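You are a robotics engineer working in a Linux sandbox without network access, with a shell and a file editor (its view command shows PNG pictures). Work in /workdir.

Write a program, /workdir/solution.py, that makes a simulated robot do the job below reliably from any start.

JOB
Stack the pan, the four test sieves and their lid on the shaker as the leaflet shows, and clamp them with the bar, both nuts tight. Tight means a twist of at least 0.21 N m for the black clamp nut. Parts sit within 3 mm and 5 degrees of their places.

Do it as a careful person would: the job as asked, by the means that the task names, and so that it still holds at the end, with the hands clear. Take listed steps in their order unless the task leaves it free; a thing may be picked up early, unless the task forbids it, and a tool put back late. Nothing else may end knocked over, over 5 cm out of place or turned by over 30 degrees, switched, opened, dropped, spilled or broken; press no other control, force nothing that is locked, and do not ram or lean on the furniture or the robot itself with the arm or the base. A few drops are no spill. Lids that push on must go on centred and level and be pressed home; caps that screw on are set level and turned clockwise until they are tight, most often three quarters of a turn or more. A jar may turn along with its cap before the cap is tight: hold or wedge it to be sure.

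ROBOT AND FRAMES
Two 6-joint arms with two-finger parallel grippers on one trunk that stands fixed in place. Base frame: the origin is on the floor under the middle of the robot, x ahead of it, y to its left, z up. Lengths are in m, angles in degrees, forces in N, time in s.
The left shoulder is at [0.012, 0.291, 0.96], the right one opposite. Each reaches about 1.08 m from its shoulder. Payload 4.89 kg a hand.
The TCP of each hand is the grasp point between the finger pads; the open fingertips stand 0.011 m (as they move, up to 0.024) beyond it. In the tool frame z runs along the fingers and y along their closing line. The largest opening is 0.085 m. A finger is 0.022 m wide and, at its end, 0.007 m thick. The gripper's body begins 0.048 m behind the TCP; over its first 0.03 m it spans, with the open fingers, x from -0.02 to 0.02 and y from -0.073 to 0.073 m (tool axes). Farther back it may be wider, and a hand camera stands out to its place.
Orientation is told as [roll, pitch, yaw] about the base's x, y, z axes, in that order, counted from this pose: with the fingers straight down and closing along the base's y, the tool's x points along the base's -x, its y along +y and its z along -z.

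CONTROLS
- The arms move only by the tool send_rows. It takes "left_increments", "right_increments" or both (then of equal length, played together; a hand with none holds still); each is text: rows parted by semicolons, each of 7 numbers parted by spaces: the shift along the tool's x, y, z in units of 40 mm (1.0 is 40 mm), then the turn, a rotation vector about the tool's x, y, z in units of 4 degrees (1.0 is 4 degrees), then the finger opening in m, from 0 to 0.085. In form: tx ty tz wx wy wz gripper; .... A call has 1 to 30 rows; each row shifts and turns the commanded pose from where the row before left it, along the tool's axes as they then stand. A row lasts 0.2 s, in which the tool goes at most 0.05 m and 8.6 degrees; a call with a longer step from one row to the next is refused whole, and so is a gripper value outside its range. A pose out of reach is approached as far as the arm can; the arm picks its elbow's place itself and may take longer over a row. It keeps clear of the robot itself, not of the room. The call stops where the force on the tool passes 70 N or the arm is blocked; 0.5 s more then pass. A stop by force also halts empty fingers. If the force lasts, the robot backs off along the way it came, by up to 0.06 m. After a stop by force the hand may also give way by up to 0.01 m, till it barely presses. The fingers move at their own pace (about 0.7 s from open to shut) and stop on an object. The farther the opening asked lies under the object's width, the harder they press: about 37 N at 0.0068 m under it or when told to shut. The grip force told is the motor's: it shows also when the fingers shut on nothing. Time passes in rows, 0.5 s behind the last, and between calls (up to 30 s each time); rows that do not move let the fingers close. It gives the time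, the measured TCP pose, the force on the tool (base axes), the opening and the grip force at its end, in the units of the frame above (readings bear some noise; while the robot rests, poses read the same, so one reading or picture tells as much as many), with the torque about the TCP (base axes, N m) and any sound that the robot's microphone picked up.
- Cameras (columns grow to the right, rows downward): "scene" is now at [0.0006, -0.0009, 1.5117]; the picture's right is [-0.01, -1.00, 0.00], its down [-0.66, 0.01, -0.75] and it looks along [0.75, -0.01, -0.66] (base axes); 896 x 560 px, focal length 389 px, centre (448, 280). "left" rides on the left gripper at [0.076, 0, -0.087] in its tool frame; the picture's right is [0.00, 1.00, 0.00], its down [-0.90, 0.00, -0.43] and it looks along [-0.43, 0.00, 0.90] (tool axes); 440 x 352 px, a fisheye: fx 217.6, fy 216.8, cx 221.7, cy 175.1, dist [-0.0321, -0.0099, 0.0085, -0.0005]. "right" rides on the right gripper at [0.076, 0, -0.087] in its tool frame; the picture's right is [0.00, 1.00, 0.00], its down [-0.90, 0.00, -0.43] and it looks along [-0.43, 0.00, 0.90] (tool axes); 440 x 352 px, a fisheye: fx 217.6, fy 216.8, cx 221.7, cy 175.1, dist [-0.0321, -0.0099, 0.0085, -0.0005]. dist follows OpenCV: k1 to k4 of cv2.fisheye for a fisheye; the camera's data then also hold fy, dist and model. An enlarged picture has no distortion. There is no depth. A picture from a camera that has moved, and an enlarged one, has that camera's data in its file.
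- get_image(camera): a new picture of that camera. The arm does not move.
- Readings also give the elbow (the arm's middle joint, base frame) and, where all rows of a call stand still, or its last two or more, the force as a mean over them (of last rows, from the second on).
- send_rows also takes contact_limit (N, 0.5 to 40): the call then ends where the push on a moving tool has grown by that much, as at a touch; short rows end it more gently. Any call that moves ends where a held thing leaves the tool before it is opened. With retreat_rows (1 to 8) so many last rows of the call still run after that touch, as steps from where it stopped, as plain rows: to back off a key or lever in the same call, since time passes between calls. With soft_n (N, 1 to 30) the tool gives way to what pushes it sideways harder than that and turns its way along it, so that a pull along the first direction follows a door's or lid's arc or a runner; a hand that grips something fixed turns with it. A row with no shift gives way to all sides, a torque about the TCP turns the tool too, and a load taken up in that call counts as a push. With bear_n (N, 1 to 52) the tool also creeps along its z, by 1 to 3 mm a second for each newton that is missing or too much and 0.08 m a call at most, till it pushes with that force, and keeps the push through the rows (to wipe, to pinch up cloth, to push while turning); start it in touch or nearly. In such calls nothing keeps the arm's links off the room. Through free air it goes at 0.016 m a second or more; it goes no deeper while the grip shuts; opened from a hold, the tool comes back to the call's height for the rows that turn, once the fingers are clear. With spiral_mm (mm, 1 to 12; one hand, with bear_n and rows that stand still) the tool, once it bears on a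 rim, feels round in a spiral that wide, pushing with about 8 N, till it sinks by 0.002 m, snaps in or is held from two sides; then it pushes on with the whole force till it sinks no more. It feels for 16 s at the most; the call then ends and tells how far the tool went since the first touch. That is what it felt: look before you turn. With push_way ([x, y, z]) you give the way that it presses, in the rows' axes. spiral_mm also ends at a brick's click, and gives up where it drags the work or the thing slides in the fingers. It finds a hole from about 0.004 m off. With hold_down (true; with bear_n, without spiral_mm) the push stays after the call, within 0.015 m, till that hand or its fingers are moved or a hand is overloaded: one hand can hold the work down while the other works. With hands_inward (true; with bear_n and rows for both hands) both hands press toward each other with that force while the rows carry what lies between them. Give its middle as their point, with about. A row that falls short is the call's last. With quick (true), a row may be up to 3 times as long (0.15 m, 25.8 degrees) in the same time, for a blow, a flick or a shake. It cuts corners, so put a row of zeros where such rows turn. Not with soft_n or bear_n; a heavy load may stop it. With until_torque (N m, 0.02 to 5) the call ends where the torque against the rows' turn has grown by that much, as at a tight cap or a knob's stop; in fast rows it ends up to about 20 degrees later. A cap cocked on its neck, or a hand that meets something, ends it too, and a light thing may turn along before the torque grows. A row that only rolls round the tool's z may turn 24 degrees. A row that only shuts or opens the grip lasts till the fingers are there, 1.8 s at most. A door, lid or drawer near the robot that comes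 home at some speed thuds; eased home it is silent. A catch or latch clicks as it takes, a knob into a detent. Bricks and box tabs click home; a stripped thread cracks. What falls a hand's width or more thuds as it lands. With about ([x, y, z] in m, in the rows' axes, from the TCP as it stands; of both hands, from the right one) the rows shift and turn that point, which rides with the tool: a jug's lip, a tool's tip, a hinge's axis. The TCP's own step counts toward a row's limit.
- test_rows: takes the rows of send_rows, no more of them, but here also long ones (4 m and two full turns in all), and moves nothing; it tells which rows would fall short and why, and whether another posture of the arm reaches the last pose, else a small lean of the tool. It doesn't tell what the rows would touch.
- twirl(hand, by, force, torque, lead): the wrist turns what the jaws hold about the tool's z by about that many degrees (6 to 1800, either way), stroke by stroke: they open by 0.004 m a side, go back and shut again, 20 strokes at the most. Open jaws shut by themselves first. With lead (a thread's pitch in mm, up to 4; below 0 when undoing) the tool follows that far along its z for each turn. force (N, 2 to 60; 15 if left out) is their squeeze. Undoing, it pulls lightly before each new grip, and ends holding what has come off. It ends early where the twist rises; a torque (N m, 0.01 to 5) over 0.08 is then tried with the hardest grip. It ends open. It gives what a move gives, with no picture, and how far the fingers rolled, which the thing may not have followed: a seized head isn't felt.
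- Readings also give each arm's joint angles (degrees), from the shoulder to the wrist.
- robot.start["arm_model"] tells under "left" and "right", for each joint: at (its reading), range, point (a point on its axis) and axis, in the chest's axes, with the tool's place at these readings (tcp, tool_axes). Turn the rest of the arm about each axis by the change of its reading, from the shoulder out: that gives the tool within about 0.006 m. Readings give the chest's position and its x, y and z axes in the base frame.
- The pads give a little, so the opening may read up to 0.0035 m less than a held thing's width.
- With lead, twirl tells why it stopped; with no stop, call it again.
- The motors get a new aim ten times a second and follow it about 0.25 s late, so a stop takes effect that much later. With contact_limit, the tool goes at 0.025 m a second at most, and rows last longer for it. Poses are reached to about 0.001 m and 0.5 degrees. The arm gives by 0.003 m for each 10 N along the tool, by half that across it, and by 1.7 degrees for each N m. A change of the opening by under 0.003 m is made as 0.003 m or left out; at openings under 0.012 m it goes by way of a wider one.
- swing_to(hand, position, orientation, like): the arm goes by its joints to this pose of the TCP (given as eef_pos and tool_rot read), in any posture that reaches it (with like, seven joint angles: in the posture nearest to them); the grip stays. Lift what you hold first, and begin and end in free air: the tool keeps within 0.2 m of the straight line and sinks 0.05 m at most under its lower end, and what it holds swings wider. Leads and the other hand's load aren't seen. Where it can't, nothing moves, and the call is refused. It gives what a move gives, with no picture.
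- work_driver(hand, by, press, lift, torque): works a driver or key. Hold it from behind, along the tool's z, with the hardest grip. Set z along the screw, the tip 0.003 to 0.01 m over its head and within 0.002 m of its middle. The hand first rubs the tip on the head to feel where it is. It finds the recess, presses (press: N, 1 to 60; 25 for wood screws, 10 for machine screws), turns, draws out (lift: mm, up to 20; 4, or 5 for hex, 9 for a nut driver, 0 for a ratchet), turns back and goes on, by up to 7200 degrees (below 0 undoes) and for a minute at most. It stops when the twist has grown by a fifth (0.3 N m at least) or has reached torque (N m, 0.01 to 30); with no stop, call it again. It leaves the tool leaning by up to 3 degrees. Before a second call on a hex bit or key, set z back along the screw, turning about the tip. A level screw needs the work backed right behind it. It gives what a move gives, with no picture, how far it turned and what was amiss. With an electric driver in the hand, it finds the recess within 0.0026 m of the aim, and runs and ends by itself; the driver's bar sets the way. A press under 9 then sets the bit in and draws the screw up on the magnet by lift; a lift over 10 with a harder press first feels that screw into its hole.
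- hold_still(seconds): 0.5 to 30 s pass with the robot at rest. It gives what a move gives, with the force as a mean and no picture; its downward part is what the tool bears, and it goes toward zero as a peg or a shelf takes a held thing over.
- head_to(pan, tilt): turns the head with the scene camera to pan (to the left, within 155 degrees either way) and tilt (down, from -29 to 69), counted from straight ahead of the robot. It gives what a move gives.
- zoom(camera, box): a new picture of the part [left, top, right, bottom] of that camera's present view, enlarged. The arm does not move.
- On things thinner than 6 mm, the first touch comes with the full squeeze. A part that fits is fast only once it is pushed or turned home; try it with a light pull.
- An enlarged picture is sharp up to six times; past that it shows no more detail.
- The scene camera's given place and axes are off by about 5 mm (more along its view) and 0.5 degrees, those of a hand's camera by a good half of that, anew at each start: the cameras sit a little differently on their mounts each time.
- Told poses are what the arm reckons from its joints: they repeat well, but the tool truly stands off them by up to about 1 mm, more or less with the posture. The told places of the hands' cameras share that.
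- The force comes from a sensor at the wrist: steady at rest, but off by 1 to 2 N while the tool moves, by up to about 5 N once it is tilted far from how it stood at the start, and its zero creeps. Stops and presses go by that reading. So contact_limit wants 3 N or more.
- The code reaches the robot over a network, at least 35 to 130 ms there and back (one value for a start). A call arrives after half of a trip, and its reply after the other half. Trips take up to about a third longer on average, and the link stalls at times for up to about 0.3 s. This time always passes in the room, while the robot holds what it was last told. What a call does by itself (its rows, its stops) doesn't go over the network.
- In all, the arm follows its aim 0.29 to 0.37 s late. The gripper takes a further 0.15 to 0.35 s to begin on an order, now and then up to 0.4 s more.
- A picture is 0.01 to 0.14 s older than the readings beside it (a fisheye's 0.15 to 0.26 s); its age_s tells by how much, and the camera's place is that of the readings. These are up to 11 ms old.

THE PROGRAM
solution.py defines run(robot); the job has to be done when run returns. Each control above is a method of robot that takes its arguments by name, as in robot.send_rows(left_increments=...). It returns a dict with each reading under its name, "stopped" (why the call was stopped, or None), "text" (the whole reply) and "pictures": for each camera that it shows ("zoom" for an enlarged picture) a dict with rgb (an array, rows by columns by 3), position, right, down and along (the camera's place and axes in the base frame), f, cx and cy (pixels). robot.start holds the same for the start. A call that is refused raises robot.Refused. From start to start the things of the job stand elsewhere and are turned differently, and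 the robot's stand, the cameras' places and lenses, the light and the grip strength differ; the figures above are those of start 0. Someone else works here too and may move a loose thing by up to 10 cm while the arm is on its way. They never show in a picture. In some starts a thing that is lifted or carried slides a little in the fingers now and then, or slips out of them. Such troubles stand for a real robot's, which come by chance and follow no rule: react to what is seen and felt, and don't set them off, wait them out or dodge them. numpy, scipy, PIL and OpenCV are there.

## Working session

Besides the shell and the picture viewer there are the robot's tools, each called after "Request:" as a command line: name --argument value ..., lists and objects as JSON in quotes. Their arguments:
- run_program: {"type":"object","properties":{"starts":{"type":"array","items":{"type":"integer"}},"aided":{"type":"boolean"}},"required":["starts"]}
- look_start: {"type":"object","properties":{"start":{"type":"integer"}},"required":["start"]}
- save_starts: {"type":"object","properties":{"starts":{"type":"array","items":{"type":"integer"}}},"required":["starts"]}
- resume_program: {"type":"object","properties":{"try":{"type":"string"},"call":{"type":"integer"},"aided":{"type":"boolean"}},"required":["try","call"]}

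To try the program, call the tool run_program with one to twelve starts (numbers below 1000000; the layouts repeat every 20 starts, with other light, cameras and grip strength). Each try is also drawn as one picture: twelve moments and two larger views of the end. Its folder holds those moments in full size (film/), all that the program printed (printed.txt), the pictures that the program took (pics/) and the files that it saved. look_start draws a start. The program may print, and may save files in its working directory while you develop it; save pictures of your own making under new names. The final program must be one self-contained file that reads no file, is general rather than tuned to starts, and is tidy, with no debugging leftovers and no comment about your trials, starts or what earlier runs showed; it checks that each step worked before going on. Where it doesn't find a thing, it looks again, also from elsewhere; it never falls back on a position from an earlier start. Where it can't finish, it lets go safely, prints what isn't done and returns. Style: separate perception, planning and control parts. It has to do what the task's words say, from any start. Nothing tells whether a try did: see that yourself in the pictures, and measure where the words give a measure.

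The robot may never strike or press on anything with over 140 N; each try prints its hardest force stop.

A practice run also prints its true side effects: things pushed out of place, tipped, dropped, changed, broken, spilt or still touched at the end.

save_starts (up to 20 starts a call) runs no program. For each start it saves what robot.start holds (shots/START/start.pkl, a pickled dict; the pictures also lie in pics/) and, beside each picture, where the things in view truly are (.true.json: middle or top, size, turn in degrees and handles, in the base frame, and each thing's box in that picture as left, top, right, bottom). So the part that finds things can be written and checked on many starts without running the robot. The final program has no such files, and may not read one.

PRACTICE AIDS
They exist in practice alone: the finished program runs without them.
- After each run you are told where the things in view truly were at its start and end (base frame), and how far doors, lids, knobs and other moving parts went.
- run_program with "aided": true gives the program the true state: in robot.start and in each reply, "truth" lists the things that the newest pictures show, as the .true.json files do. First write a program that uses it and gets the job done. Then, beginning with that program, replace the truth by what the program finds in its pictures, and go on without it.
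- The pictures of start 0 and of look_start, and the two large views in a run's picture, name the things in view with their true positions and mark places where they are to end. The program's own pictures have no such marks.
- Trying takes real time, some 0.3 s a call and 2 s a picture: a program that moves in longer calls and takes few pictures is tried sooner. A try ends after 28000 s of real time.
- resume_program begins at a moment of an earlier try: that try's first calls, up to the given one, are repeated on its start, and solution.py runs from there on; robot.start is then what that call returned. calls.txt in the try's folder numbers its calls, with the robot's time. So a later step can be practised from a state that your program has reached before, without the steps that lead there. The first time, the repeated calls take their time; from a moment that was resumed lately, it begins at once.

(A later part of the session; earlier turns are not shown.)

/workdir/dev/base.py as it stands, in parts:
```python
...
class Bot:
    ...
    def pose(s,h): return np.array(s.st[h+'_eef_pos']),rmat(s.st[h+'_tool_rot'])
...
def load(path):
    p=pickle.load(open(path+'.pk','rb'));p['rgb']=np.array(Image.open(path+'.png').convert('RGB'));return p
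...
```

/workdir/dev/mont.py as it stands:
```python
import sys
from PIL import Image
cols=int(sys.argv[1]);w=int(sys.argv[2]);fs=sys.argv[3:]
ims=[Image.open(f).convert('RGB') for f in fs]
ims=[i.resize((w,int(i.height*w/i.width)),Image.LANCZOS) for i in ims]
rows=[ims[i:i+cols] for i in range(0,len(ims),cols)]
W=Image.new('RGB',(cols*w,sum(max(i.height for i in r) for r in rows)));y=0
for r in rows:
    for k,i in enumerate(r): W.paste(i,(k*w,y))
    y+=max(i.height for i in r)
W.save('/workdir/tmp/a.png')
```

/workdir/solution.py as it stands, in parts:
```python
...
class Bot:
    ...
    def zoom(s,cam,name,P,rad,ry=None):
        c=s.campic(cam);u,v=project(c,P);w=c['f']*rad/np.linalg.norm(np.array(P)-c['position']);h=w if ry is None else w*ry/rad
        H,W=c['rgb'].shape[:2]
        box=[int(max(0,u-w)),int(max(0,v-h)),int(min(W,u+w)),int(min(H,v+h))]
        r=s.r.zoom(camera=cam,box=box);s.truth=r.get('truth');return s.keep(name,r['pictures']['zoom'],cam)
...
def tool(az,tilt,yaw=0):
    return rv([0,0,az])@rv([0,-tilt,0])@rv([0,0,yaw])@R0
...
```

```bash
mkdir -p /workdir/src; cd /workdir
cat > src/a_model.py <<'EOF'
"""Stack the pan, the sieves and the lid on the shaker and clamp them with the bar and two nuts."""

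import itertools
from dataclasses import dataclass, field

import cv2
import numpy as np
from scipy.ndimage import gaussian_filter1d
from scipy.optimize import least_squares
from scipy.spatial.transform import Rotation

# ======================================================================================
# The things of the job and the robot (m, degrees, N)
# ======================================================================================

SIEVES = ("blue", "green", "yellow", "red")
STACK = ("pan",) + SIEVES + ("lid",)

BENCH_HEIGHT = 0.74

RIM_OUTER, RIM_INNER, RIM_HEIGHT, FOOT_HEIGHT = 0.0525, 0.0495, 0.032, 0.007
LID_HEIGHT, KNOB_RADIUS, KNOB_HEIGHT = 0.010, 0.009, 0.024
BAR_HALF, BAR_HEIGHT, BAR_HOLE, BAR_WINDOW = (0.019, 0.092), 0.010, 0.005, 0.012
REST_HALF, REST_HEIGHT = (0.026, 0.070), 0.013
NUT_RADIUS, NUT_BORE, NUT_HEIGHT, HUB_HEIGHT = 0.016, 0.0045, 0.017, 0.005

PLATE_HEIGHT, PLATE_HALF, PLATE_THICKNESS = 0.0525, (0.0616, 0.0916), 0.008
BODY_HALF = (0.078, 0.108)
RING_INNER, RING_OUTER, RING_HEIGHT = 0.050, 0.055, 0.0053
ROD_OFFSET, ROD_RADIUS, ROD_LENGTH = 0.074, 0.004, 0.1645

SIDE = {"left": 1, "right": -1}
ARM_BASE = np.array([0.06, 0.42, 0.96])
UPPER_ARM, FOREARM, WRIST_ASIDE, WRIST_AHEAD, WRIST_TO_TCP = 0.425, 0.392, 0.134, 0.100, 0.242
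FINGER_HALF_WIDTH, FULLY_OPEN = 0.011, 0.085
CAMERA_PLACE, CAMERA_AXIS = np.array([0.076, 0.0, -0.087]), np.array([-0.43, 0.0, 0.903])

X, Y, Z = np.eye(3)
FINGERS_DOWN = np.diag([-1.0, 1.0, -1.0])


class Trouble(Exception):
    """A step did not work."""


def turned(rotation_vector):
    return Rotation.from_rotvec(rotation_vector, degrees=True).as_matrix()


def turn_of(matrix):
    return Rotation.from_matrix(matrix).as_rotvec(degrees=True)


def unit(vectors):
    return vectors / np.maximum(np.linalg.norm(vectors, axis=-1, keepdims=True), 1e-12)


def spokes(count):
    """Level unit vectors all round."""
    angles = np.linspace(0, 2 * np.pi, count, endpoint=False)
    return np.column_stack([np.cos(angles), np.sin(angles), np.zeros(count)])


def wrapped(angle, period=360.0):
    return (angle + period / 2) % period - period / 2


def fingertip(opening):
    """How far the fingertips stand beyond the TCP."""
    return float(np.interp(opening, [0.003, 0.03, 0.05, 0.07, 0.085], [0.0242, 0.0237, 0.021, 0.0163, 0.011]))


@dataclass
class Pose:
    """A frame in the base frame. A part's frame lies in the middle of its top face, z up."""

    position: np.ndarray
    axes: np.ndarray = field(default_factory=lambda: np.eye(3))

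    def __matmul__(self, other):
        return Pose(self.outward(other.position), self.axes @ other.axes)

    def inverse(self):
        return Pose(-self.position @ self.axes, self.axes.T)

    def outward(self, points):
        return np.asarray(points) @ self.axes.T + self.position

    def inward(self, points):
        return (np.asarray(points) - self.position) @ self.axes

    def shifted(self, shift):
        return Pose(self.position + shift, self.axes)

    def turned_about(self, point, rotation_vector):
        matrix = turned(rotation_vector)
        return Pose(point + matrix @ (self.position - point), matrix @ self.axes)

    @property
    def yaw(self):
        return np.degrees(np.arctan2(-self.axes[0, 1], self.axes[1, 1]))

    @property
    def lean(self):
        return np.degrees(np.arccos(np.clip(self.axes[2, 2], -1, 1)))


def tool_axes(angles):
    """The tool's axes for [roll, pitch, yaw], one triple or many."""
    return Rotation.from_euler("xyz", angles, degrees=True).as_matrix() @ FINGERS_DOWN


def tool_angles(axes):
    return Rotation.from_matrix(axes @ FINGERS_DOWN).as_euler("xyz", degrees=True)


def tilted_tool(yaw, tilt):
    """Tool axes with a level closing line and the fingers tilted toward the direction yaw."""
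    return tool_axes([0.0, -tilt, yaw])
EOF
cat > src/b_see.py <<'EOF'


# ======================================================================================
# Perception
# ======================================================================================


class View:
    """A picture with its camera, and the hand that may stand in its way."""

    def __init__(self, picture, mount, bias, hand=None, opening=FULLY_OPEN):
        self.picture, self.hand, self.opening = picture, hand, opening
        self.rgb = cv2.GaussianBlur(np.float32(picture["rgb"]), (0, 0), 0.7)
        left, _, right = np.linalg.svd(np.column_stack([picture[k] for k in ("right", "down", "along")]))
        self.told = Pose(np.array(picture["position"]) + bias, left @ right)
        self.camera = self.told @ mount

    def project(self, points, camera=None):
        """Pixel places of points in the base frame."""
        x, y, z = np.moveaxis((camera or self.camera).inward(points), -1, 0)
        lens = self.picture
        if lens.get("model") == "fisheye":
            off_axis = np.maximum(np.hypot(x, y), 1e-9)
            angle = np.arctan2(off_axis, z)
            scale = angle * np.polyval([*lens["dist"][::-1], 1.0], angle**2) / off_axis
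        else:
            scale = 1 / np.maximum(z, 1e-4)
        return np.stack([lens["cx"] + lens["f"] * x * scale, lens["cy"] + lens.get("fy", lens["f"]) * y * scale], -1) - 0.5

    def read(self, pixels):
        """Colours at pixel places (rows of them); NaN outside the picture."""
        return cv2.remap(self.rgb, np.float32(pixels), None, cv2.INTER_LINEAR, borderValue=(np.nan,) * 3)

    def hidden(self, points):
        """Which points the camera's own gripper covers."""
        covered = np.zeros(points.shape[:-1], bool)
        if self.hand is None:
            return covered
        eye, points = self.hand.inward(self.camera.position), self.hand.inward(points)
        gap, tip = self.opening / 2, fingertip(self.opening)
        for depth in (0.019, 0.012, 0.0, -0.012):
            share = (eye[0] - depth) / np.maximum(eye[0] - points[..., 0], 1e-6)
            y = np.abs(eye[1] + share * (points[..., 1] - eye[1]))
            z = eye[2] + share * (points[..., 2] - eye[2])
            finger = (z < tip + 0.002) & (y > gap - 0.001) & (y < gap + 0.016) & (abs(depth) < 0.015)
            linkage = (z < tip - 0.036) & (y > gap - 0.004) & (y < gap + 0.02 + 1.3 * (tip - 0.036 - z))
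            covered |= (share < 1) & (y < 0.078) & (finger | linkage | (z < -0.046))
        return covered


class Outline:
    """Edge points of a thing in its own frame. Each has the edge's direction, a direction across it and
    whether the picture grows brighter (1), darker (-1) or just differs (0) that way."""

    def __init__(self):
        self.table = np.zeros((0, 10))

    def add(self, points, along, across, sign, where=slice(None)):
        columns = np.broadcast_arrays(points, along, across)
        self.table = np.vstack([self.table, np.column_stack([*columns, np.full(len(points), sign)])[where]])

    def circle(self, middle, radius, sign, count, where=slice(None)):
        out = spokes(count)
        self.add(middle + radius * out, np.cross(Z, out), out, sign, where)

    def line(self, start, end, across, sign, count):
        self.add(np.linspace(start, end, count), unit(end - start), across, sign)

    def seen_in(self, view, pose):
        """The points with their pixel places, the unit vectors across the edges there, and the signs."""
        points, along, across = self.table[:, :3], self.table[:, 3:6], self.table[:, 6:9]
        pixels = view.project(pose.outward(points))
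        normal = unit((view.project(pose.outward(points + 1e-4 * along)) - pixels)[:, ::-1] * [1, -1])
        normal *= np.sign(np.sum((view.project(pose.outward(points + 1e-4 * across)) - pixels) * normal, 1))[:, None]
        keep = ~view.hidden(pose.outward(points)) & np.isfinite(view.read(pixels[None])[0, :, 0])
        return points[keep], pixels[keep], normal[keep], self.table[keep, 9]


def steepness(view, eye_heights, out):
    return (out @ view[:2]) / eye_heights


def shaker_outline(eye):
    """The empty shaker as seen from eye; its frame lies in the middle of the plate."""
    outline = Outline()
    for out, along, reach, length in ((X, Y, *PLATE_HALF), (Y, X, *PLATE_HALF[::-1])):
        for side in (out, -out):
            slope = (eye @ side - reach) / eye[2]
            if slope > -0.65:
                middle = side * reach - Z * PLATE_THICKNESS * (slope > 0)
                outline.line(middle - 0.9 * length * along, middle + 0.9 * length * along, side, 1, 30)
    slope = (spokes(72) @ eye - RING_INNER) / eye[2]
    outline.circle(RING_HEIGHT * Z, RING_INNER, 1, 72, slope < -0.25)
    outline.circle(RING_HEIGHT * Z, RING_OUTER, -1, 72, slope > 0.25)
    for foot in (ROD_OFFSET * Y, -ROD_OFFSET * Y):
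        aside = unit(np.cross(Z, eye - foot))
        for side in (aside, -aside):
            edge = foot + side * ROD_RADIUS
            outline.line(edge + 0.05 * Z, edge + (ROD_LENGTH - 0.006) * Z, side, 1, 25)
    return outline


def contrast(change, signs):
    """How well colour changes across edges agree with the signs that those edges should have."""
    return np.where(signs == 0, np.linalg.norm(change, axis=-1) / np.sqrt(3), signs * change.mean(-1))


def nearest_edges(view, pixels, normal, signs, reach):
    """For each point, the clearest edge within reach pixels across it, and whether there is one."""
    steps = np.arange(-reach - 2, reach + 2.01, 0.25)
    profiles = view.read(pixels[:, None] + steps[:, None] * normal[:, None])
    slopes = 4 * gaussian_filter1d(profiles, 2, axis=1, order=1, mode="nearest")
    strength = np.nan_to_num(contrast(slopes, signs[:, None]) / (profiles.mean(-1) + 25))
    peak = np.zeros(strength.shape, bool)
    peak[:, 8:-8] = (strength[:, 8:-8] > strength[:, 7:-9]) & (strength[:, 8:-8] >= strength[:, 9:-7])
    merit = np.where(peak & (strength > 0.015), np.sqrt(np.abs(strength)) / (1 + (steps / reach) ** 2), 0)
    best = merit.argmax(1)
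    return pixels + steps[best, None] * normal, merit.max(1) > 0


@dataclass
class Fit:
    pose: Pose
    mount: Pose
    support: float


def stepped(pose, step):
    return pose @ Pose(step[:3], turned(step[3:]))


def fit_outline(views, outline_from, pose, freedom, reaches, mount_freedom=None):
    """Move pose (and, if it is free, the camera's mount) till the outline lies on the pictures' edges.

    A freedom is how far each of three shifts and three turns may be expected to go; reaches are in m.
    """
    mount = views[0].told.inverse() @ views[0].camera
    scale = np.concatenate([freedom, np.zeros(6) if mount_freedom is None else mount_freedom])
    free, state, support = np.flatnonzero(scale), np.zeros(12), 0.0

    def placed(values):
        state[free] = values
        return stepped(pose, state[:6] * scale[:6]), stepped(mount, state[6:] * scale[6:])

    def misses(values):
        thing, camera = placed(values)
        return np.concatenate([np.sum((v.project(thing.outward(p), v.told @ camera) - e) * n, 1) for v, p, e, n in matches])

    for reach in reaches:
        thing, camera = placed(state[free])
        matches, count, softness = [], 0, 0.5
        for view in views:
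            view.camera = view.told @ camera
            eye = thing.inward(view.camera.position)
            points, pixels, normal, signs = outline_from(eye).seen_in(view, thing)
            if len(points):
                span = max(2.0, reach * view.picture["f"] / np.linalg.norm(eye))
                edges, found = nearest_edges(view, pixels, normal, signs, span)
                matches.append((view, points[found], edges[found], normal[found]))
                count, softness = count + len(points), max(softness, span / 5)
        if sum(len(match[1]) for match in matches) < 12:
            return Fit(pose, mount, 0.0)

        def costs(values):
            miss = misses(values) / softness
            return np.concatenate([np.sign(miss) * np.sqrt(np.log1p(miss**2)), values])

        values = least_squares(costs, state[free], max_nfev=25).x
        support = np.sum(np.abs(misses(values)) < 1.0) / count
    return Fit(*placed(state[free]), support)
EOF
python3 - <<'EOF'
import re
s=open('/workdir/src/b_see.py').read()
s=s.replace('''def steepness(view, eye_heights, out):
    return (out @ view[:2]) / eye_heights


''','')
open('/workdir/src/b_see.py','w').write(s)
EOF
cat > dev/t1.py <<'EOF'
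import sys,pickle;sys.path.insert(0,'/workdir/dev')
import base
exec(open('/workdir/src/a_model.py').read()+open('/workdir/src/b_see.py').read())
np.set_printoptions(precision=4,suppress=True,linewidth=200)
for h in('left','right'):
  for sub in([0,1,2,3,4],[1,2,4],[2,3,4],[0,1,2]):
    vs=[]
    for i in sub:
        p=base.load(f'runs/005_start0/{h}{i}_0');vs.append(View(p,Pose(np.zeros(3)),np.zeros(3),Pose(p['tcp'],p['R'])))
    f=fit_outline(vs,shaker_outline,Pose(np.array([.883,.057,.7925])),[.02,.02,.005,0,0,3],[.012,.008,.004,.002,.0015,.001],[.003]*3+[.3]*3)
    print(h,sub,f.pose.position,round(f.pose.yaw,2),f.mount.position*1000,turn_of(f.mount.axes),round(f.support,2))
EOF
time python3 dev/t1.py
```

```text
left [0, 1, 2, 3, 4] [0.8746 0.0519 0.7919] 0.25 [-3.1878  1.2178 -4.4826] [-0.1407 -0.0065 -0.0731] 0.83
left [1, 2, 4] [0.8746 0.0518 0.7917] 0.48 [-3.9517  0.7048 -4.3523] [-0.2257  0.1345 -0.269 ] 0.84
left [2, 3, 4] [0.8748 0.0518 0.7913] 0.22 [-2.9913  0.614  -3.9469] [-0.2109 -0.0206 -0.0478] 0.83
left [0, 1, 2] [0.8745 0.0521 0.7916] 0.03 [-2.7137  0.7149 -4.3444] [-0.1954 -0.0923  0.0997] 0.81
right [0, 1, 2, 3, 4] [0.875  0.0493 0.7927] 0.2 [ 0.2317  0.4758 -0.8971] [ 0.2833  0.0273 -0.3267] 0.82
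right [1, 2, 4] [0.8747 0.0495 0.793 ] -0.13 [ 0.5487  0.3702 -1.3892] [ 0.2491 -0.0299 -0.0374] 0.79
right [2, 3, 4] [0.8746 0.0493 0.7934] -0.04 [ 0.3827  0.07   -1.5334] [ 0.1697  0.0357 -0.1544] 0.77
right [0, 1, 2] [0.875  0.0494 0.7917] 0.04 [ 0.1773 -0.6879 -0.222 ] [ 0.2064  0.0309 -0.1634] 0.82
real	0m6.749s
user	0m6.370s
sys	0m0.260s
```

```bash
cd /workdir; cat > src/c_plan.py <<'EOF'


# ======================================================================================
# Planning
# ======================================================================================


@dataclass(frozen=True)
class Kind:
    """How one kind of part is shaped and held."""

    half: tuple  # the plan is this rectangle, widened all round by radius
    radius: float
    height: float
    grip_points: tuple  # where the pads meet it, in its own frame
    grip_yaw: float
    grip_depth: float  # how far the fingertips may go under a grip point
    width: float  # between the pads
    opening: float  # of the fingers on their way to it
    most_tilt: int
    hover: float  # height over its seat from which it is lowered


WALL = (RIM_OUTER + RIM_INNER) / 2
RING = Kind((0, 0), RIM_OUTER, RIM_HEIGHT, ((0, WALL, -0.009), (0, -WALL, -0.009)), 0, 0.0095, 0.0032, 0.024, 30, 0.020)
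LID = Kind((0, 0), RIM_OUTER, LID_HEIGHT, ((0, 0, 0.012),), 0, 0.0095, 0.018, 0.045, 55, 0.020)
BAR = Kind(BAR_HALF, 0, BAR_HEIGHT, ((0, 0, -0.005),), 90, 0.0045, 0.038, 0.060, 30, 0.042)
NUT = Kind((0, 0), NUT_RADIUS, NUT_HEIGHT, ((0, 0, -0.006),), 0, 0.008, 0.032, 0.050, 35, 0.012)


def kind_of(name):
    return {"lid": LID, "bar": BAR, "nut": NUT}.get(name.split()[0], RING)


@dataclass
class Solid:
    """An obstacle: an upright prism under pose, with a rounded rectangle for its plan."""

    pose: Pose
    half: tuple
    radius: float
    height: float
    handled: bool = False  # the fingers are meant to come close to it

    def distance(self, points):
        local = self.pose.inward(points)
        dx, dy = np.abs(local[..., 0]) - self.half[0], np.abs(local[..., 1]) - self.half[1]
        aside = np.hypot(np.maximum(dx, 0), np.maximum(dy, 0)) + np.minimum(np.maximum(dx, dy), 0) - self.radius
        above = np.abs(local[..., 2] + self.height / 2) - self.height / 2
        return np.hypot(np.maximum(aside, 0), np.maximum(above, 0)) + np.minimum(np.maximum(aside, above), 0)


def part_solids(name, pose, handled=False):
    kind = kind_of(name)
    solids = [Solid(pose, kind.half, kind.radius, kind.height, handled)]
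    if kind is LID:
        solids.append(Solid(pose.shifted(KNOB_HEIGHT * Z), (0, 0), KNOB_RADIUS, KNOB_HEIGHT, handled))
    return solids


def fixed_solids(shaker, handled=False):
    """The bench, the shaker, and the back of the bench with the leaflet and the jars."""

    def at(x, y, z):
        return shaker @ Pose(np.array([x, y, z]))

    return [
        Solid(at(0.2, 0, -PLATE_HEIGHT), (0.55, 0.9), 0, 0.1, handled),
        Solid(at(0, 0, -PLATE_THICKNESS), BODY_HALF, 0, PLATE_HEIGHT),
        Solid(at(0, 0, RING_HEIGHT), PLATE_HALF, 0, PLATE_HEIGHT, handled),
        Solid(at(0, ROD_OFFSET, ROD_LENGTH), (0, 0), ROD_RADIUS, ROD_LENGTH),
        Solid(at(0, -ROD_OFFSET, ROD_LENGTH), (0, 0), ROD_RADIUS, ROD_LENGTH),
        Solid(at(0.39, 0.31, 0.25), (0.2, 0.3), 0, 0.4),
        Solid(at(0.48, -0.3, 0.1), (0.2, 0.3), 0, 0.2),
    ]


def finger_balls(opening):
    gap, tip = opening / 2 + 0.007, fingertip(opening)
    return np.array([(x, y, tip - back, 0.008) for x in (-0.004, 0.004) for y in (-gap, gap) for back in (0.008, 0.026)])


def hand_balls(opening):
    """Balls (x, y, z, radius) in the tool frame that cover the gripper behind its fingers."""
    gap, tip = opening / 2, fingertip(opening)
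    linkage = [(gap + 0.012, tip - 0.048, 0.015), (gap / 2 + 0.036, tip - 0.072, 0.016), (gap / 4 + 0.046, -0.08, 0.018)]
    balls = [(0, side * y, z, radius) for side in (-1, 1) for y, z, radius in linkage]
    balls += [(0, 0, -0.065, 0.024), (0.08, 0, -0.097, 0.027), (0.052, 0, -0.128, 0.025), (0, 0, -WRIST_TO_TCP, 0.058)]
    return np.array(balls + [(0, 0, z, 0.044) for z in (-0.105, -0.135, -0.165, -0.195)])


def load_balls(name, hold):
    """Balls in the tool frame that cover a held part."""
    kind = kind_of(name)
    radius = min(kind.height / 2, 0.008)
    if kind is BAR:
        plan = np.array([(x, y, 0) for x in (-0.014, 0.014) for y in np.linspace(-0.087, 0.087, 15)])
    else:
        plan = np.vstack([spokes(20) * (kind.radius - radius), spokes(6) * kind.radius / 2.5])
    middles = np.vstack([plan - depth * Z for depth in {radius, kind.height - radius}])
    return np.column_stack([hold.outward(middles), np.full(len(middles), radius)])


def arm_posture(hand, positions, axes):
    """For tool poses: the span from shoulder to wrist, the last joint's angle, and points along the forearm."""
    side = SIDE[hand]
    base = ARM_BASE * [1, side, 1]
    pointing = axes[:, :, 2]
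    wrist = positions - WRIST_TO_TCP * pointing - base
    bearing = np.arctan2(wrist[:, 1], wrist[:, 0])
    bearing += side * np.arcsin(np.minimum(1, WRIST_ASIDE / np.hypot(wrist[:, 0], wrist[:, 1])))
    ahead = np.column_stack([np.cos(bearing), np.sin(bearing), np.zeros(len(bearing))])
    left = np.cross(Z, ahead)
    link = unit(np.cross(pointing, left))
    inner_wrist = wrist - WRIST_AHEAD * link
    out, up = np.sum(inner_wrist * ahead, 1), inner_wrist[:, 2]
    span = np.hypot(out, up)
    rise = np.arctan2(up, out) + np.arccos(np.clip((span**2 + UPPER_ARM**2 - FOREARM**2) / (2 * span * UPPER_ARM), -1, 1))
    elbow = UPPER_ARM * (np.cos(rise)[:, None] * ahead + np.sin(rise)[:, None] * Z)
    end = out[:, None] * ahead + up[:, None] * Z
    forearm = [inner_wrist, (inner_wrist + end) / 2] + [end + share * (elbow - end) for share in (0, 0.2, 0.4)]
    roll = np.degrees(np.arctan2(np.sum(link * axes[:, :, 1], 1), -np.sum(link * axes[:, :, 0], 1)))
    return span, roll, np.stack(forearm, 1) + base


def strain(hand, positions, axes, solids, opening, load=None):
    """How awkward tool poses are: 0 with room to spare, infinite out of reach or in collision."""
    span, roll, forearm = arm_posture(hand, positions, axes)
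    fingers = finger_balls(opening)
    balls = np.vstack([fingers, hand_balls(opening)] + ([] if load is None else [load]))
    middles = np.concatenate([positions[:, None] + np.einsum("nij,bj->nbi", axes, balls[:, :3]), forearm], 1)
    radii = np.concatenate([balls[:, 3], np.full(forearm.shape[1], 0.058)])
    room = np.full(len(positions), np.inf)
    for solid in solids:
        first = len(fingers) if solid.handled else 0
        room = np.minimum(room, np.min(solid.distance(middles[:, first:]) - radii[first:], 1))
    cost = (np.maximum(span - 0.785, 0) / 0.015) ** 2 + (np.maximum(0.022 - room, 0) / 0.008) ** 2
    cost += (np.maximum(np.abs(roll) - 120, 0) / 50) ** 2
    return np.where((span < 0.8155) & (span > 0.25) & (np.abs(roll) < 169) & (room > 0.002), cost, np.inf)


def strain_of(hand, poses, solids, opening, load=None):
    return strain(hand, np.array([p.position for p in poses]), np.array([p.axes for p in poses]), solids, opening, load)


def grasp_in_part(kind, point, tilt):
    """The tool's pose in a part's frame when it holds the part at point."""
    axes = tilted_tool(kind.grip_yaw, tilt)
    slant = np.radians(abs(tilt))
    inset = (kind.grip_depth - (FINGER_HALF_WIDTH - 0.001) * np.sin(slant)) / np.cos(slant)
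    return Pose(np.array(point) - axes[:, 2] * (fingertip(kind.width) - inset), axes)


def spun(pose, yaw):
    """A level pose at the same place, with this yaw."""
    return Pose(pose.position, turned(yaw * Z))


def turn_strains(hand, kind, pose, yaws, grasp, rise, solids):
    """The strain of holding a part at pose and rise over it, for each yaw of the part."""
    turns = turned(np.outer(yaws, Z))
    positions, axes = pose.position + turns @ grasp.position, turns @ grasp.axes
    return np.maximum(*(strain(hand, positions + up * Z, axes, solids, kind.opening) for up in (0, rise)))


@dataclass
class Grip:
    """A way to take a part to its seat: the hand, its pose in the part's frame, and the part's yaw at both ends."""

    hand: str
    grasp: Pose
    pick_yaw: float
    seat_yaw: float
    cost: float


APPROACH = 0.045
HALF_STROKE = 45


def plan_grip(name, pose, seat, pick_solids, seat_solids, hands=tuple(SIDE)):
    """The easiest grip that serves both at the part's place and at its seat."""
    kind = kind_of(name)
    all_round = np.arange(-180, 180, 7.5)
    pick_yaws, seat_yaws = (wrapped(p.yaw + np.array([0, 180])) if kind is BAR else all_round for p in (pose, seat))
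    best = Grip("", pose, 0, 0, np.inf)
    tilts = sorted(range(-kind.most_tilt, kind.most_tilt + 1, 5), key=abs)
    for tilt, hand, point in itertools.product(tilts, hands, kind.grip_points):
        cost = (tilt / 15) ** 2
        if cost >= best.cost:
            break
        grasp = grasp_in_part(kind, point, tilt)
        picks = turn_strains(hand, kind, pose, pick_yaws, grasp, APPROACH, pick_solids)
        if cost + picks.min() >= best.cost:
            continue
        seats = turn_strains(hand, kind, seat, seat_yaws, grasp, kind.hover, seat_solids)
        if kind is NUT:
            steps = int(HALF_STROKE / 7.5)
            seats = np.max([np.roll(seats, step) for step in range(-steps, steps + 1)], 0)
        costs = cost + picks[:, None] + seats + (wrapped(pick_yaws[:, None] - seat_yaws) / 120) ** 2
        pick, place = np.unravel_index(costs.argmin(), costs.shape)
        if costs[pick, place] < best.cost:
            best = Grip(hand, grasp, pick_yaws[pick], seat_yaws[place], costs[pick, place])
    if not np.isfinite(best.cost):
        raise Trouble(f"no hand can take the {name} to its place")
    return best


def unwound_angles(hand, pose):
    """A tool pose's [roll, pitch, yaw], with the yaw counted as the last joint winds."""
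    angles = tool_angles(pose.axes)
    offset = pose.position - ARM_BASE * [1, SIDE[hand], 1]
    expected = np.degrees(np.arctan2(offset[1], offset[0])) + arm_posture(hand, pose.position[None], pose.axes[None])[1][0]
    angles[2] = expected + wrapped(angles[2] - expected)
    return angles


def sampled(corners, step, turn):
    """Points (x, y, z, roll, pitch, yaw) along straight legs through corners, without the first corner."""
    legs = []
    for start, end in zip(corners, corners[1:]):
        count = max(np.linalg.norm(end[:3] - start[:3]) / step, np.abs(end[3:] - start[3:]).sum() / turn, 1)
        legs.append(np.linspace(start, end, int(np.ceil(count)) + 1)[1:])
    return np.vstack(legs)


def plan_route(hand, start, goal, solids, opening, load=None):
    """Corners of a short, clear way between two tool poses; it rises or draws back near its ends as needed."""
    first, last = (np.concatenate([p.position, unwound_angles(hand, p)]) for p in (start, goal))
    detours = [np.array([-back, 0, up, 0, 0, 0]) for back in (0, 0.06, 0.13, 0.22) for up in (0, 0.03, 0.07, 0.13, 0.22)]
    routes = [np.array([first, first + a, last + b, last]) for a in detours for b in detours]
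    lengths = [np.linalg.norm(np.diff(route[:, :3], axis=0), axis=1).sum() for route in routes]
    ends = strain_of(hand, [start, goal], solids, opening, load)
    allowed = np.max(ends[np.isfinite(ends)], initial=0)
    best, best_cost = None, np.inf
    for index in np.argsort(lengths):
        if lengths[index] >= best_cost:
            break
        points = sampled(routes[index], 0.01, 6)
        points = points[np.linalg.norm(points[:, :3] - first[:3], axis=1) > (0 if np.isfinite(ends[0]) else 0.025)]
        costs = strain(hand, points[:, :3], tool_axes(points[:, 3:]), solids, opening, load) if len(points) else np.zeros(1)
        cost = lengths[index] + 0.002 * costs.sum() + 0.1 * max(costs.max() - allowed, 0)
        if cost < best_cost:
            best, best_cost = routes[index], cost
    if best is None:
        raise Trouble(f"no clear way for the {hand} hand")
    return best


def viewpoint(target, yaw, tilt, distance):
    """The tool pose from which its camera looks straight at target."""
    axes = tilted_tool(yaw, tilt)
    return Pose(target - axes @ (CAMERA_PLACE + distance * CAMERA_AXIS), axes)
EOF
cat > src/d_act.py <<'EOF'


# ======================================================================================
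# Control
# ======================================================================================


class Camera:
    """A camera, with the corrections that calibration has found for it."""

    def __init__(self, robot, name):
        self.robot, self.name = robot, name
        self.mount, self.bias = Pose(np.zeros(3)), np.zeros(3)

    def view_of(self, picture):
        return View(picture, self.mount, self.bias)

    def wide(self):
        return self.view_of(self.robot.get_image(camera=self.name)["pictures"][self.name])

    def expected(self):
        """The whole view as the camera stands now, without a new picture."""
        return self.view_of(self.robot.start["pictures"][self.name])

    def enlarged(self, points):
        """A close view that holds these points."""
        whole = self.expected()
        size = np.array(whole.rgb.shape[1::-1])
        pixels = whole.project(points)
        low, high = np.clip(pixels.min(0), 0, size - 24), np.clip(pixels.max(0), 0, size)
        box = [int(v) for v in (*low, *np.maximum(high + 1, low + 24).clip(0, size))]
        return self.view_of(self.robot.zoom(camera=self.name, box=box)["pictures"]["zoom"])


class Arm(Camera):
    """One arm with its gripper and its camera."""

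    def __init__(self, robot, name):
        super().__init__(robot, name)
        self.reply, self.opening = robot.start, FULLY_OPEN
        self.aim = self.pose
        self.camera_in_tool = self.pose.inverse() @ Camera.view_of(self, robot.start["pictures"][name]).told

    def reading(self, what):
        return np.array(self.reply[f"{self.name}_{what}"], float)

    @property
    def pose(self):
        return Pose(self.reading("eef_pos") + self.bias, tool_axes(self.reading("tool_rot")))

    @property
    def width(self):
        return float(self.reading("width"))

    def view_of(self, picture):
        return View(picture, self.mount, self.bias, self.pose, self.width)

    def expected(self):
        view = super().expected()
        view.camera = self.pose @ self.camera_in_tool @ self.mount
        return view

    def follow(self, poses, **options):
        """Send the tool through poses, a row each; tell why it was stopped, if it was."""
        for first in range(0, len(poses), 30):
            rows = []
            for pose in poses[first : first + 30]:
                step, self.aim = self.aim.inverse() @ pose, pose
                rows.append(" ".join(f"{v:.5f}" for v in (*step.position / 0.04, *turn_of(step.axes) / 4, self.opening)))
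            self.reply = self.robot.send_rows(**{f"{self.name}_increments": ";".join(rows)}, **options)
            if self.reply["stopped"]:
                self.aim = self.pose
                return self.reply["stopped"]
        return None

    def straight(self, goal, step=0.02, turn=4.0, rest=1, **options):
        """Go to goal in a straight line, and stand there for rest rows."""
        shift, twist = goal.position - self.aim.position, turn_of(goal.axes @ self.aim.axes.T)
        count = int(np.ceil(max(np.linalg.norm(shift) / step, np.linalg.norm(twist) / turn, 1)))
        shares = [*np.linspace(0, 1, count + 1)[1:], *[1.0] * rest]
        return self.follow([Pose(self.aim.position + s * shift, turned(s * twist) @ self.aim.axes) for s in shares], **options)

    def travel(self, goal, solids, load=None):
        """Go to goal round the obstacles."""
        corners = plan_route(self.name, self.aim, goal, solids, max(self.opening, self.width), load)
        points = sampled(corners, *((0.035, 8) if load is None else (0.025, 6)))
        stopped = self.follow([Pose(point[:3], tool_axes(point[3:])) for point in points] + [goal] * 2)
        self.trim_aim()
        if stopped:
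            raise Trouble(f"the {self.name} arm was {stopped}")

    def trim_aim(self):
        """In free air the tool stands within its resolution of the commanded pose."""
        pose = self.pose
        shift = np.clip(self.aim.position - pose.position, -0.0007, 0.0007)
        twist = np.clip(turn_of(self.aim.axes @ pose.axes.T), -0.35, 0.35)
        self.aim = Pose(pose.position + shift, turned(twist) @ pose.axes)

    def set_opening(self, opening):
        self.opening = opening
        return self.follow([self.aim])

    def felt(self, seconds=0.5):
        """The mean force on the resting tool."""
        self.reply = self.robot.hold_still(seconds=seconds)
        return self.reading("force")
EOF
cat > dev/dbg.py <<'EOF'


import pickle as _pk, time as _time
from PIL import Image as _Im
np.set_printoptions(precision=4,suppress=True,linewidth=200)
_log=open('log.txt','w')
def say(*a): print(*a,file=_log,flush=True)
class Spy:
    def __init__(s,r): s.r=r;s.start=r.start;s.Refused=r.Refused;s.n=0;s.truth=r.start.get('truth');s.last=None
    def __getattr__(s,name):
        def call(**kw):
            t=getattr(s.r,name)(**kw);s.n+=1
            if t.get('truth') is not None: s.truth=t['truth']
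            if name in('send_rows','hold_still','twirl'):
                h='left' if 'left_increments' in kw else 'right' if 'right_increments' in kw else kw.get('hand',s.last or 'left');s.last=h
                rows=kw.get(h+'_increments','');o={k:v for k,v in kw.items() if 'increments' not in k}
                say(' #%d %.1f %s %s n%d'%(s.n,t['clock'],name[:4],h[0],len(rows.split(';'))),o or '',t[h+'_eef_pos'],t[h+'_tool_rot'],'F',t[h+'_force'],'T',t[h+'_torque'],'w',t[h+'_width'],t[h+'_grip_force'],
                    ' | '.join(l[:200] for l in t['text'].split('\n') if not l.startswith(('left','right','chest','head','clock'))))
            return t
        return call
def keep(view,name,**extra):
    _Im.fromarray(view.picture['rgb']).save(name+'.png')
    _pk.dump(dict(picture={k:v for k,v in view.picture.items() if k!='rgb'},camera=(view.camera.position,view.camera.axes),hand=view.hand and (view.hand.position,view.hand.axes),opening=view.opening,**extra),open(name+'.pk','wb'))
TRUE={'steel catch pan':'pan','sieve lid':'lid','clamp bar':'bar','black clamp nut':'nut','bar rest':'rest'}
def true_parts(truth):
    out={}
    for t in truth:
        n=TRUE.get(t['name'],t['name'].split()[0]);top=t['foot_top_z'][1]
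        if n=='lid': top-=KNOB_HEIGHT
        if n=='nut': n='nut 2' if 'nut 1' in out else 'nut 1'
        out[n]=Pose(np.array([*t['centre'][:2],top]),turned([0,0,t['yaw']+90]))
    return out
EOF
cat > dev/e5.py <<'EOF'
def region(pose,kind,margin=0.012):
    r=(kind.radius or 0.092)+margin
    return np.vstack([pose.outward(spokes(16)*r+z*Z) for z in (0.0,-kind.height)])
def run(robot):
    robot=Spy(robot);arms={h:Arm(robot,h) for h in SIDE};scene=Camera(robot,'scene')
    park={h:Pose(np.array([0.5,0.58*s,1.12]),tilted_tool(0,0)) for h,s in SIDE.items()}
    for h,a in arms.items(): a.travel(park[h],[])
    keep(scene.wide(),'scene');parts=true_parts(robot.truth);parts.pop('rest',None)
    shaker=Pose(np.array([.88,.05,.7925]))
    box=np.array([(x,y,z) for x in(-.075,.075) for y in(-.105,.105) for z in(0,)]+[(0,y,ROD_LENGTH) for y in(-.08,.08)])
    for h,s in SIDE.items():
        a=arms[h];vs=[]
        for yaw,tilt in((0,25),(55*s,20),(-25*s,12),(-90*s,18)):
            a.travel(viewpoint(shaker.position+.03*Z,yaw,tilt,.33),fixed_solids(shaker));vs.append(a.enlarged(shaker.outward(box)));keep(vs[-1],f'cal_{h}{len(vs)}')
        f=fit_outline(vs,shaker_outline,shaker,[.02,.02,.005,0,0,3],[.014,.008,.004,.002,.0015,.001],[.003]*3+[.3]*3)
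        say(h,f.pose.position,f.pose.yaw,f.mount.position,turn_of(f.mount.axes),f.support);a.mount=f.mount
        if h=='left': shaker=f.pose
        else: a.bias=shaker.position-f.pose.position;a.aim=a.aim.shifted(a.bias)
        a.travel(park[h],fixed_solids(shaker))
    tops=dict(pan=.032,blue=.057,green=.082,yellow=.107,red=.132,lid=.135,bar=.145)
    def solids(but=None,handled=False):
        return fixed_solids(shaker,handled)+[s for n,p in parts.items() if n!=but or handled for s in part_solids(n,p,handled and (n==but or n in placed))]
    placed=[];last=None
    for name in list(tops)+['nut 1']:
        kind=kind_of(name)
        if kind is NUT:
            name=max(('nut 1','nut 2'),key=lambda n:parts[n].position[1]);seat=shaker@Pose(np.array([0,ROD_OFFSET,ROD_LENGTH+NUT_HEIGHT]))
        else: seat=shaker@Pose(tops[name]*Z)
        t0=_time.time();g=plan_grip(name,parts[name],seat,solids(name,True),solids(name,True))
        a=arms[g.hand];pick=spun(parts[name],g.pick_yaw).shifted(a.bias)@g.grasp;put=spun(seat,g.seat_yaw)@g.grasp
        say(name,g.hand,'cost %.2f'%g.cost,tool_angles(pick.axes),tool_angles(put.axes),'t %.1f'%(_time.time()-t0))
        if last and last is not a: last.travel(park[last.name],solids())
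        last=a;a.opening=kind.opening
        a.travel(pick.shifted(APPROACH*Z),solids());tp=parts[name].shifted(a.bias)
        keep(a.wide(),name[:3]+'_wide',true=tp.position,yaw=tp.yaw);keep(a.enlarged(region(tp,kind)),name[:3]+'_pre',true=tp.position,yaw=tp.yaw)
        a.straight(pick,step=.005,contact_limit=5);a.set_opening(0)
        hold=a.pose.inverse()@spun(tp,g.pick_yaw)
        a.straight(pick.shifted(APPROACH*Z),step=.012);del parts[name]
        a.travel(put.shifted(kind.hover*Z),solids(),load_balls(name,hold));p=a.pose@hold
        keep(a.enlarged(region(p,kind)),name[:3]+'_held',true=p.position,yaw=p.yaw);say('truth',[t for t in robot.truth if name[:3] in t['name']],p.position)
        put=spun(seat,g.seat_yaw)@hold.inverse()
        a.straight(put.shifted(kind.hover*Z));a.straight(put.shifted((kind.hover-.008)*Z),step=.004,contact_limit=5)
        a.straight(put.shifted(-(.003 if kind is not NUT else .02)*Z),step=.0015,contact_limit=4);a.felt()
        p=a.pose@hold;say('seated at',shaker.inward(p.position))
        if kind is NUT: keep(a.enlarged(region(p,kind)),'nut_on');break
        a.set_opening(kind.opening);a.straight(a.aim.shifted(max(APPROACH,kind.hover)*Z),step=.012)
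        keep(a.enlarged(region(p,kind)),name[:3]+'_post',true=p.position,yaw=p.yaw);say('truth',[t for t in robot.truth if name[:3] in t['name']])
        parts[name]=seat;placed.append(name)
    _pk.dump(dict(shaker=(shaker.position,shaker.axes),hold=(hold.position,hold.axes),mount={h:(a.mount.position,a.mount.axes,a.bias) for h,a in arms.items()}),open('state.pk','wb'))
EOF
cat > dev/build.sh <<'EOF'
#!/bin/bash
cd /workdir
if [ -z "$1" ]; then cat src/*.py > solution.py; else cat src/*.py dev/dbg.py "$@" > solution.py; fi
python3 -c "compile(open('solution.py').read(),'solution.py','exec')"
EOF
chmod +x dev/build.sh; dev/build.sh dev/e5.py
```

```text
(no output)
```

Request:
run_program --starts '[0]' --aided true

```text
start 0: the program crashed; ended at 14 s after 5 calls; force stops 0; side effects: none; picture: runs/006_start0/film.png
truly, at the start (base frame, m): steel catch pan middle [0.812, -0.174, 0.756], turned -88.0 degrees; blue test sieve middle [0.943, 0.441, 0.756], turned -90.0 degrees; green test sieve middle [0.849, -0.339, 0.756], turned -100.0 degrees; yellow test sieve middle [0.695, 0.302, 0.756], turned -99.0 degrees; red test sieve middle [0.927, 0.305, 0.756], turned -97.0 degrees; sieve lid middle [0.994, -0.167, 0.757], turned -74.0 degrees; clamp bar middle [0.696, 0.059, 0.758], turned -107.0 degrees; black clamp nut middle [0.795, 0.263, 0.748], turned 6.0 degrees; black clamp nut middle [0.655, -0.09, 0.748], turned 26.0 degrees
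truly, at the end (base frame, m): steel catch pan middle [0.812, -0.174, 0.756], turned -88.0 degrees; blue test sieve middle [0.943, 0.441, 0.756], turned -90.0 degrees; green test sieve middle [0.849, -0.339, 0.756], turned -100.0 degrees; yellow test sieve middle [0.695, 0.302, 0.756], turned -99.0 degrees; red test sieve middle [0.927, 0.305, 0.756], turned -97.0 degrees; sieve lid middle [0.994, -0.167, 0.757], turned -74.0 degrees; clamp bar middle [0.696, 0.059, 0.758], turned -107.0 degrees; black clamp nut middle [0.795, 0.263, 0.748], turned 6.0 degrees; black clamp nut middle [0.655, -0.09, 0.748], turned 26.0 degrees; bar rest middle [0.696, 0.059, 0.746], turned -107.0 degrees
Traceback (most recent call last):
  File "solution.py", line 690, in run
    a.travel(viewpoint(shaker.position+.03*Z,yaw,tilt,.33),fixed_solids(shaker));vs.append(a.enlarged(shaker.outward(box)));keep(vs[-1],f'cal_{h}{len(vs)}')
    ~~~~~~~~^^^^^^^^^^^^^^^^^^^^^^^^^^^^^^^^^^^^^^^^^^^^^^^^^^^^^^^^^^^^^^^^^^^^
  File "solution.py", line 623, in travel
    corners = plan_route(self.name, self.aim, goal, solids, max(self.opening, self.width), load)
  File "solution.py", line 531, in plan_route
    raise Trouble(f"no clear way for the {hand} hand")
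<run_path>.Trouble: no clear way for the left hand
```

```bash
cd /workdir; d=$(ls -d runs/*_start0 | tail -1); grep -v '^ #' $d/log.txt | sed "s/'size.*'yaw/yaw/" | cut -c1-200; grep 'stop' $d/log.txt | cut -c1-190
```

```text
(no output)
```

```bash
cd /workdir; cat > dev/lib.py <<'EOF'
import glob,pickle,json,sys,os,time
from PIL import Image
exec(''.join(open(f).read() for f in sorted(glob.glob('/workdir/src/*.py'))))
np.set_printoptions(precision=4,suppress=True,linewidth=200)
def loadview(path):
    d=pickle.load(open(path+'.pk','rb'));p=dict(d['picture'],rgb=np.array(Image.open(path+'.png').convert('RGB')))
    v=View(p,Pose(np.zeros(3)),np.zeros(3),d['hand'] and Pose(*d['hand']),d['opening']);v.camera=v.told=Pose(*d['camera']);v.d=d;return v
EOF
python3 - <<'EOF'
exec(open('dev/lib.py').read())
sh=Pose(np.array([.88,.05,.7925]))
for h,s in SIDE.items():
  for yaw,tilt,d in((0,25,.33),(55*s,20,.33),(55*s,20,.36),(55*s,25,.36),(-25*s,12,.33),(-25*s,12,.35),(-90*s,18,.33),(-90*s,18,.35),(-70*s,15,.35)):
    p=viewpoint(sh.position+.03*Z,yaw,tilt,d);print(h,yaw,tilt,d,p.position,strain_of(h,[p],fixed_solids(sh),.085),arm_posture(h,p.position[None],p.axes[None])[:2],unwound_angles(h,p))
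EOF
```

```text
left 0 25 0.33 [0.7311 0.05   0.9859] [0.] (array([0.6091]), array([-19.7889])) [  0. -25.  -0.]
left 55 20 0.33 [ 0.8031 -0.0598  0.9982] [inf] (array([0.8183]), array([-84.1566])) [  0. -20.  55.]
left 55 20 0.36 [ 0.7908 -0.0774  1.0193] [inf] (array([0.827]), array([-85.6389])) [  0. -20.  55.]
left 55 25 0.36 [ 0.7813 -0.0909  1.005 ] [inf] (array([0.8233]), array([-88.0696])) [  0. -25.  55.]
left -25 12 0.33 [0.7818 0.0958 1.0152] [0.] (array([0.6868]), array([11.0453])) [  0. -12. -25.]
left -25 12 0.35 [0.7708 0.1009 1.0311] [0.] (array([0.682]), array([11.2318])) [  0. -12. -25.]
left -90 18 0.33 [0.88   0.1779 1.0028] [0.] (array([0.7753]), array([87.5598])) [  0. -18. -90.]
left -90 18 0.35 [0.88   0.1916 1.0173] [0.] (array([0.7782]), array([88.5643])) [  0. -18. -90.]
left -70 15 0.35 [0.8351 0.1733 1.0245] [0.] (array([0.7251]), array([65.1935])) [  0. -15. -70.]
right 0 25 0.33 [0.7311 0.05   0.9859] [0.] (array([0.6661]), array([26.7706])) [  0. -25.   0.]
right -55 20 0.33 [0.8031 0.1598 0.9982] [inf] (array([0.8819]), array([89.8397])) [  0. -20. 305.]
right -55 20 0.36 [0.7908 0.1774 1.0193] [inf] (array([0.8918]), array([91.2232])) [  0. -20. 305.]
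right -55 25 0.36 [0.7813 0.1909 1.005 ] [inf] (array([0.8916]), array([93.6721])) [  0. -25. 305.]
right 25 12 0.33 [0.7818 0.0042 1.0152] [0.] (array([0.7301]), array([-3.9234])) [  0. -12.  25.]
right 25 12 0.35 [ 0.7708 -0.0009  1.0311] [0.] (array([0.7248]), array([-3.9858])) [  0. -12.  25.]
right 90 18 0.33 [ 0.88   -0.0779  1.0028] [0.7977] (array([0.7984]), array([-80.4197])) [  0. -18.  90.]
right 90 18 0.35 [ 0.88   -0.0916  1.0173] [0.9466] (array([0.7996]), array([-81.3817])) [  0. -18.  90.]
right 70 15 0.35 [ 0.8351 -0.0733  1.0245] [0.] (array([0.7524]), array([-57.7709])) [  0. -15.  70.]
```

```bash
cd /workdir; python3 - <<'EOF'
s=open('src/c_plan.py').read()
s=s.replace("np.arctan2(np.sum(link * axes[:, :, 1], 1), -np.sum(link * axes[:, :, 0], 1))","np.arctan2(-np.sum(link * axes[:, :, 1], 1), -np.sum(link * axes[:, :, 0], 1))")
s=s[:s.index('def viewpoint')]+'''def viewpoint(hand, target, yaw, tilt, distance, solids):
    """A tool pose from which the camera looks at target, drawn toward the shoulder as far as the reach needs."""
    axes = tilted_tool(yaw, tilt)
    ideal = Pose(target - axes @ (CAMERA_PLACE + distance * CAMERA_AXIS), axes)
    inward = unit((ARM_BASE * [1, SIDE[hand], 1] - ideal.position) * [1, 1, 0])
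    shifts = [back * inward + up * Z for back in np.arange(0, 0.16, 0.015) for up in (0, 0.03, 0.06)]
    costs = strain_of(hand, [ideal.shifted(shift) for shift in shifts], solids, FULLY_OPEN)
    costs += np.linalg.norm(shifts, axis=1) / 0.03
    if not np.isfinite(costs.min()):
        raise Trouble(f"the {hand} hand cannot get a view")
    return ideal.shifted(shifts[costs.argmin()])
'''
open('src/c_plan.py','w').write(s)
s=open('dev/e5.py').read()
s=s.replace("viewpoint(shaker.position+.03*Z,yaw,tilt,.33)","viewpoint(h,shaker.position+.03*Z,yaw,tilt,.33,fixed_solids(shaker))").replace("((0,25),(55*s,20),(-25*s,12),(-90*s,18))","((80*s,-15),(20*s,25),(-30*s,10),(-90*s,18))")
open('dev/e5.py','w').write(s)
exec(open('dev/lib.py').read())
sh=Pose(np.array([.88,.05,.7925]))
for h,s in SIDE.items():
  for yaw,tilt in((80*s,-15),(20*s,25),(-30*s,10),(-90*s,18)):
    p=viewpoint(h,sh.position+.03*Z,yaw,tilt,.33,fixed_solids(sh));print(h,yaw,tilt,p.position,strain_of(h,[p],fixed_solids(sh),.085),arm_posture(h,p.position[None],p.axes[None])[:2],unwound_angles(h,p))
EOF
dev/build.sh dev/e5.py
```

```text
left 80 -15 [0.824  0.0663 1.0434] [0.] (array([0.7839]), array([91.3841])) [ 0. 15. 80.]
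left 20 25 [ 0.7401 -0.0009  0.9859] [0.] (array([0.6688]), array([44.7434])) [  0. -25.  20.]
left -30 10 [0.7921 0.1008 1.0188] [0.] (array([0.7046]), array([-16.7499])) [  0. -10. -30.]
left -90 18 [0.88   0.1779 1.0028] [0.] (array([0.7753]), array([-87.5598])) [  0. -18. -90.]
right -80 -15 [0.8008 0.0135 1.0434] [0.2558] (array([0.7926]), array([-97.3713])) [  0.  15. -80.]
right -20 25 [0.7401 0.1009 0.9859] [0.] (array([0.7321]), array([-51.3054])) [  0. -25. -20.]
right 30 10 [ 0.7921 -0.0008  1.0188] [0.] (array([0.7463]), array([9.6888])) [  0. -10.  30.]
right 90 18 [ 0.8662 -0.0836  1.0028] [0.] (array([0.7842]), array([80.6716])) [  0. -18.  90.]
```

Request:
run_program --starts '[0]' --aided true

```text
start 0: the program ran to its end; ended at 287 s after 144 calls; force stops 0; side effects: sv nut0 is still touched; picture: runs/007_start0/film.png
truly, at the start (base frame, m): steel catch pan middle [0.812, -0.174, 0.756], turned -88.0 degrees; blue test sieve middle [0.943, 0.441, 0.756], turned -90.0 degrees; green test sieve middle [0.849, -0.339, 0.756], turned -100.0 degrees; yellow test sieve middle [0.695, 0.302, 0.756], turned -99.0 degrees; red test sieve middle [0.927, 0.305, 0.756], turned -97.0 degrees; sieve lid middle [0.994, -0.167, 0.757], turned -74.0 degrees; clamp bar middle [0.696, 0.059, 0.758], turned -107.0 degrees; black clamp nut middle [0.795, 0.263, 0.748], turned 6.0 degrees; black clamp nut middle [0.655, -0.09, 0.748], turned 26.0 degrees
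truly, at the end (base frame, m): steel catch pan middle [0.874, 0.049, 0.81], turned -88.0 degrees; blue test sieve middle [0.875, 0.05, 0.835], turned -91.0 degrees; green test sieve middle [0.874, 0.051, 0.86], turned -100.0 degrees; yellow test sieve middle [0.873, 0.052, 0.888], turned -99.0 degrees; red test sieve middle [0.873, 0.051, 0.913], turned -99.0 degrees; sieve lid middle [0.874, 0.049, 0.939], turned -75.0 degrees; clamp bar middle [0.875, 0.05, 0.939], turned -90.0 degrees; black clamp nut middle [0.875, 0.126, 0.966], turned 6.0 degrees; black clamp nut middle [0.655, -0.09, 0.748], turned 26.0 degrees; bar rest middle [0.696, 0.059, 0.746], turned -107.0 degrees; leaflet middle [1.183, 0.246, 0.873], turned -86.0 degrees
```

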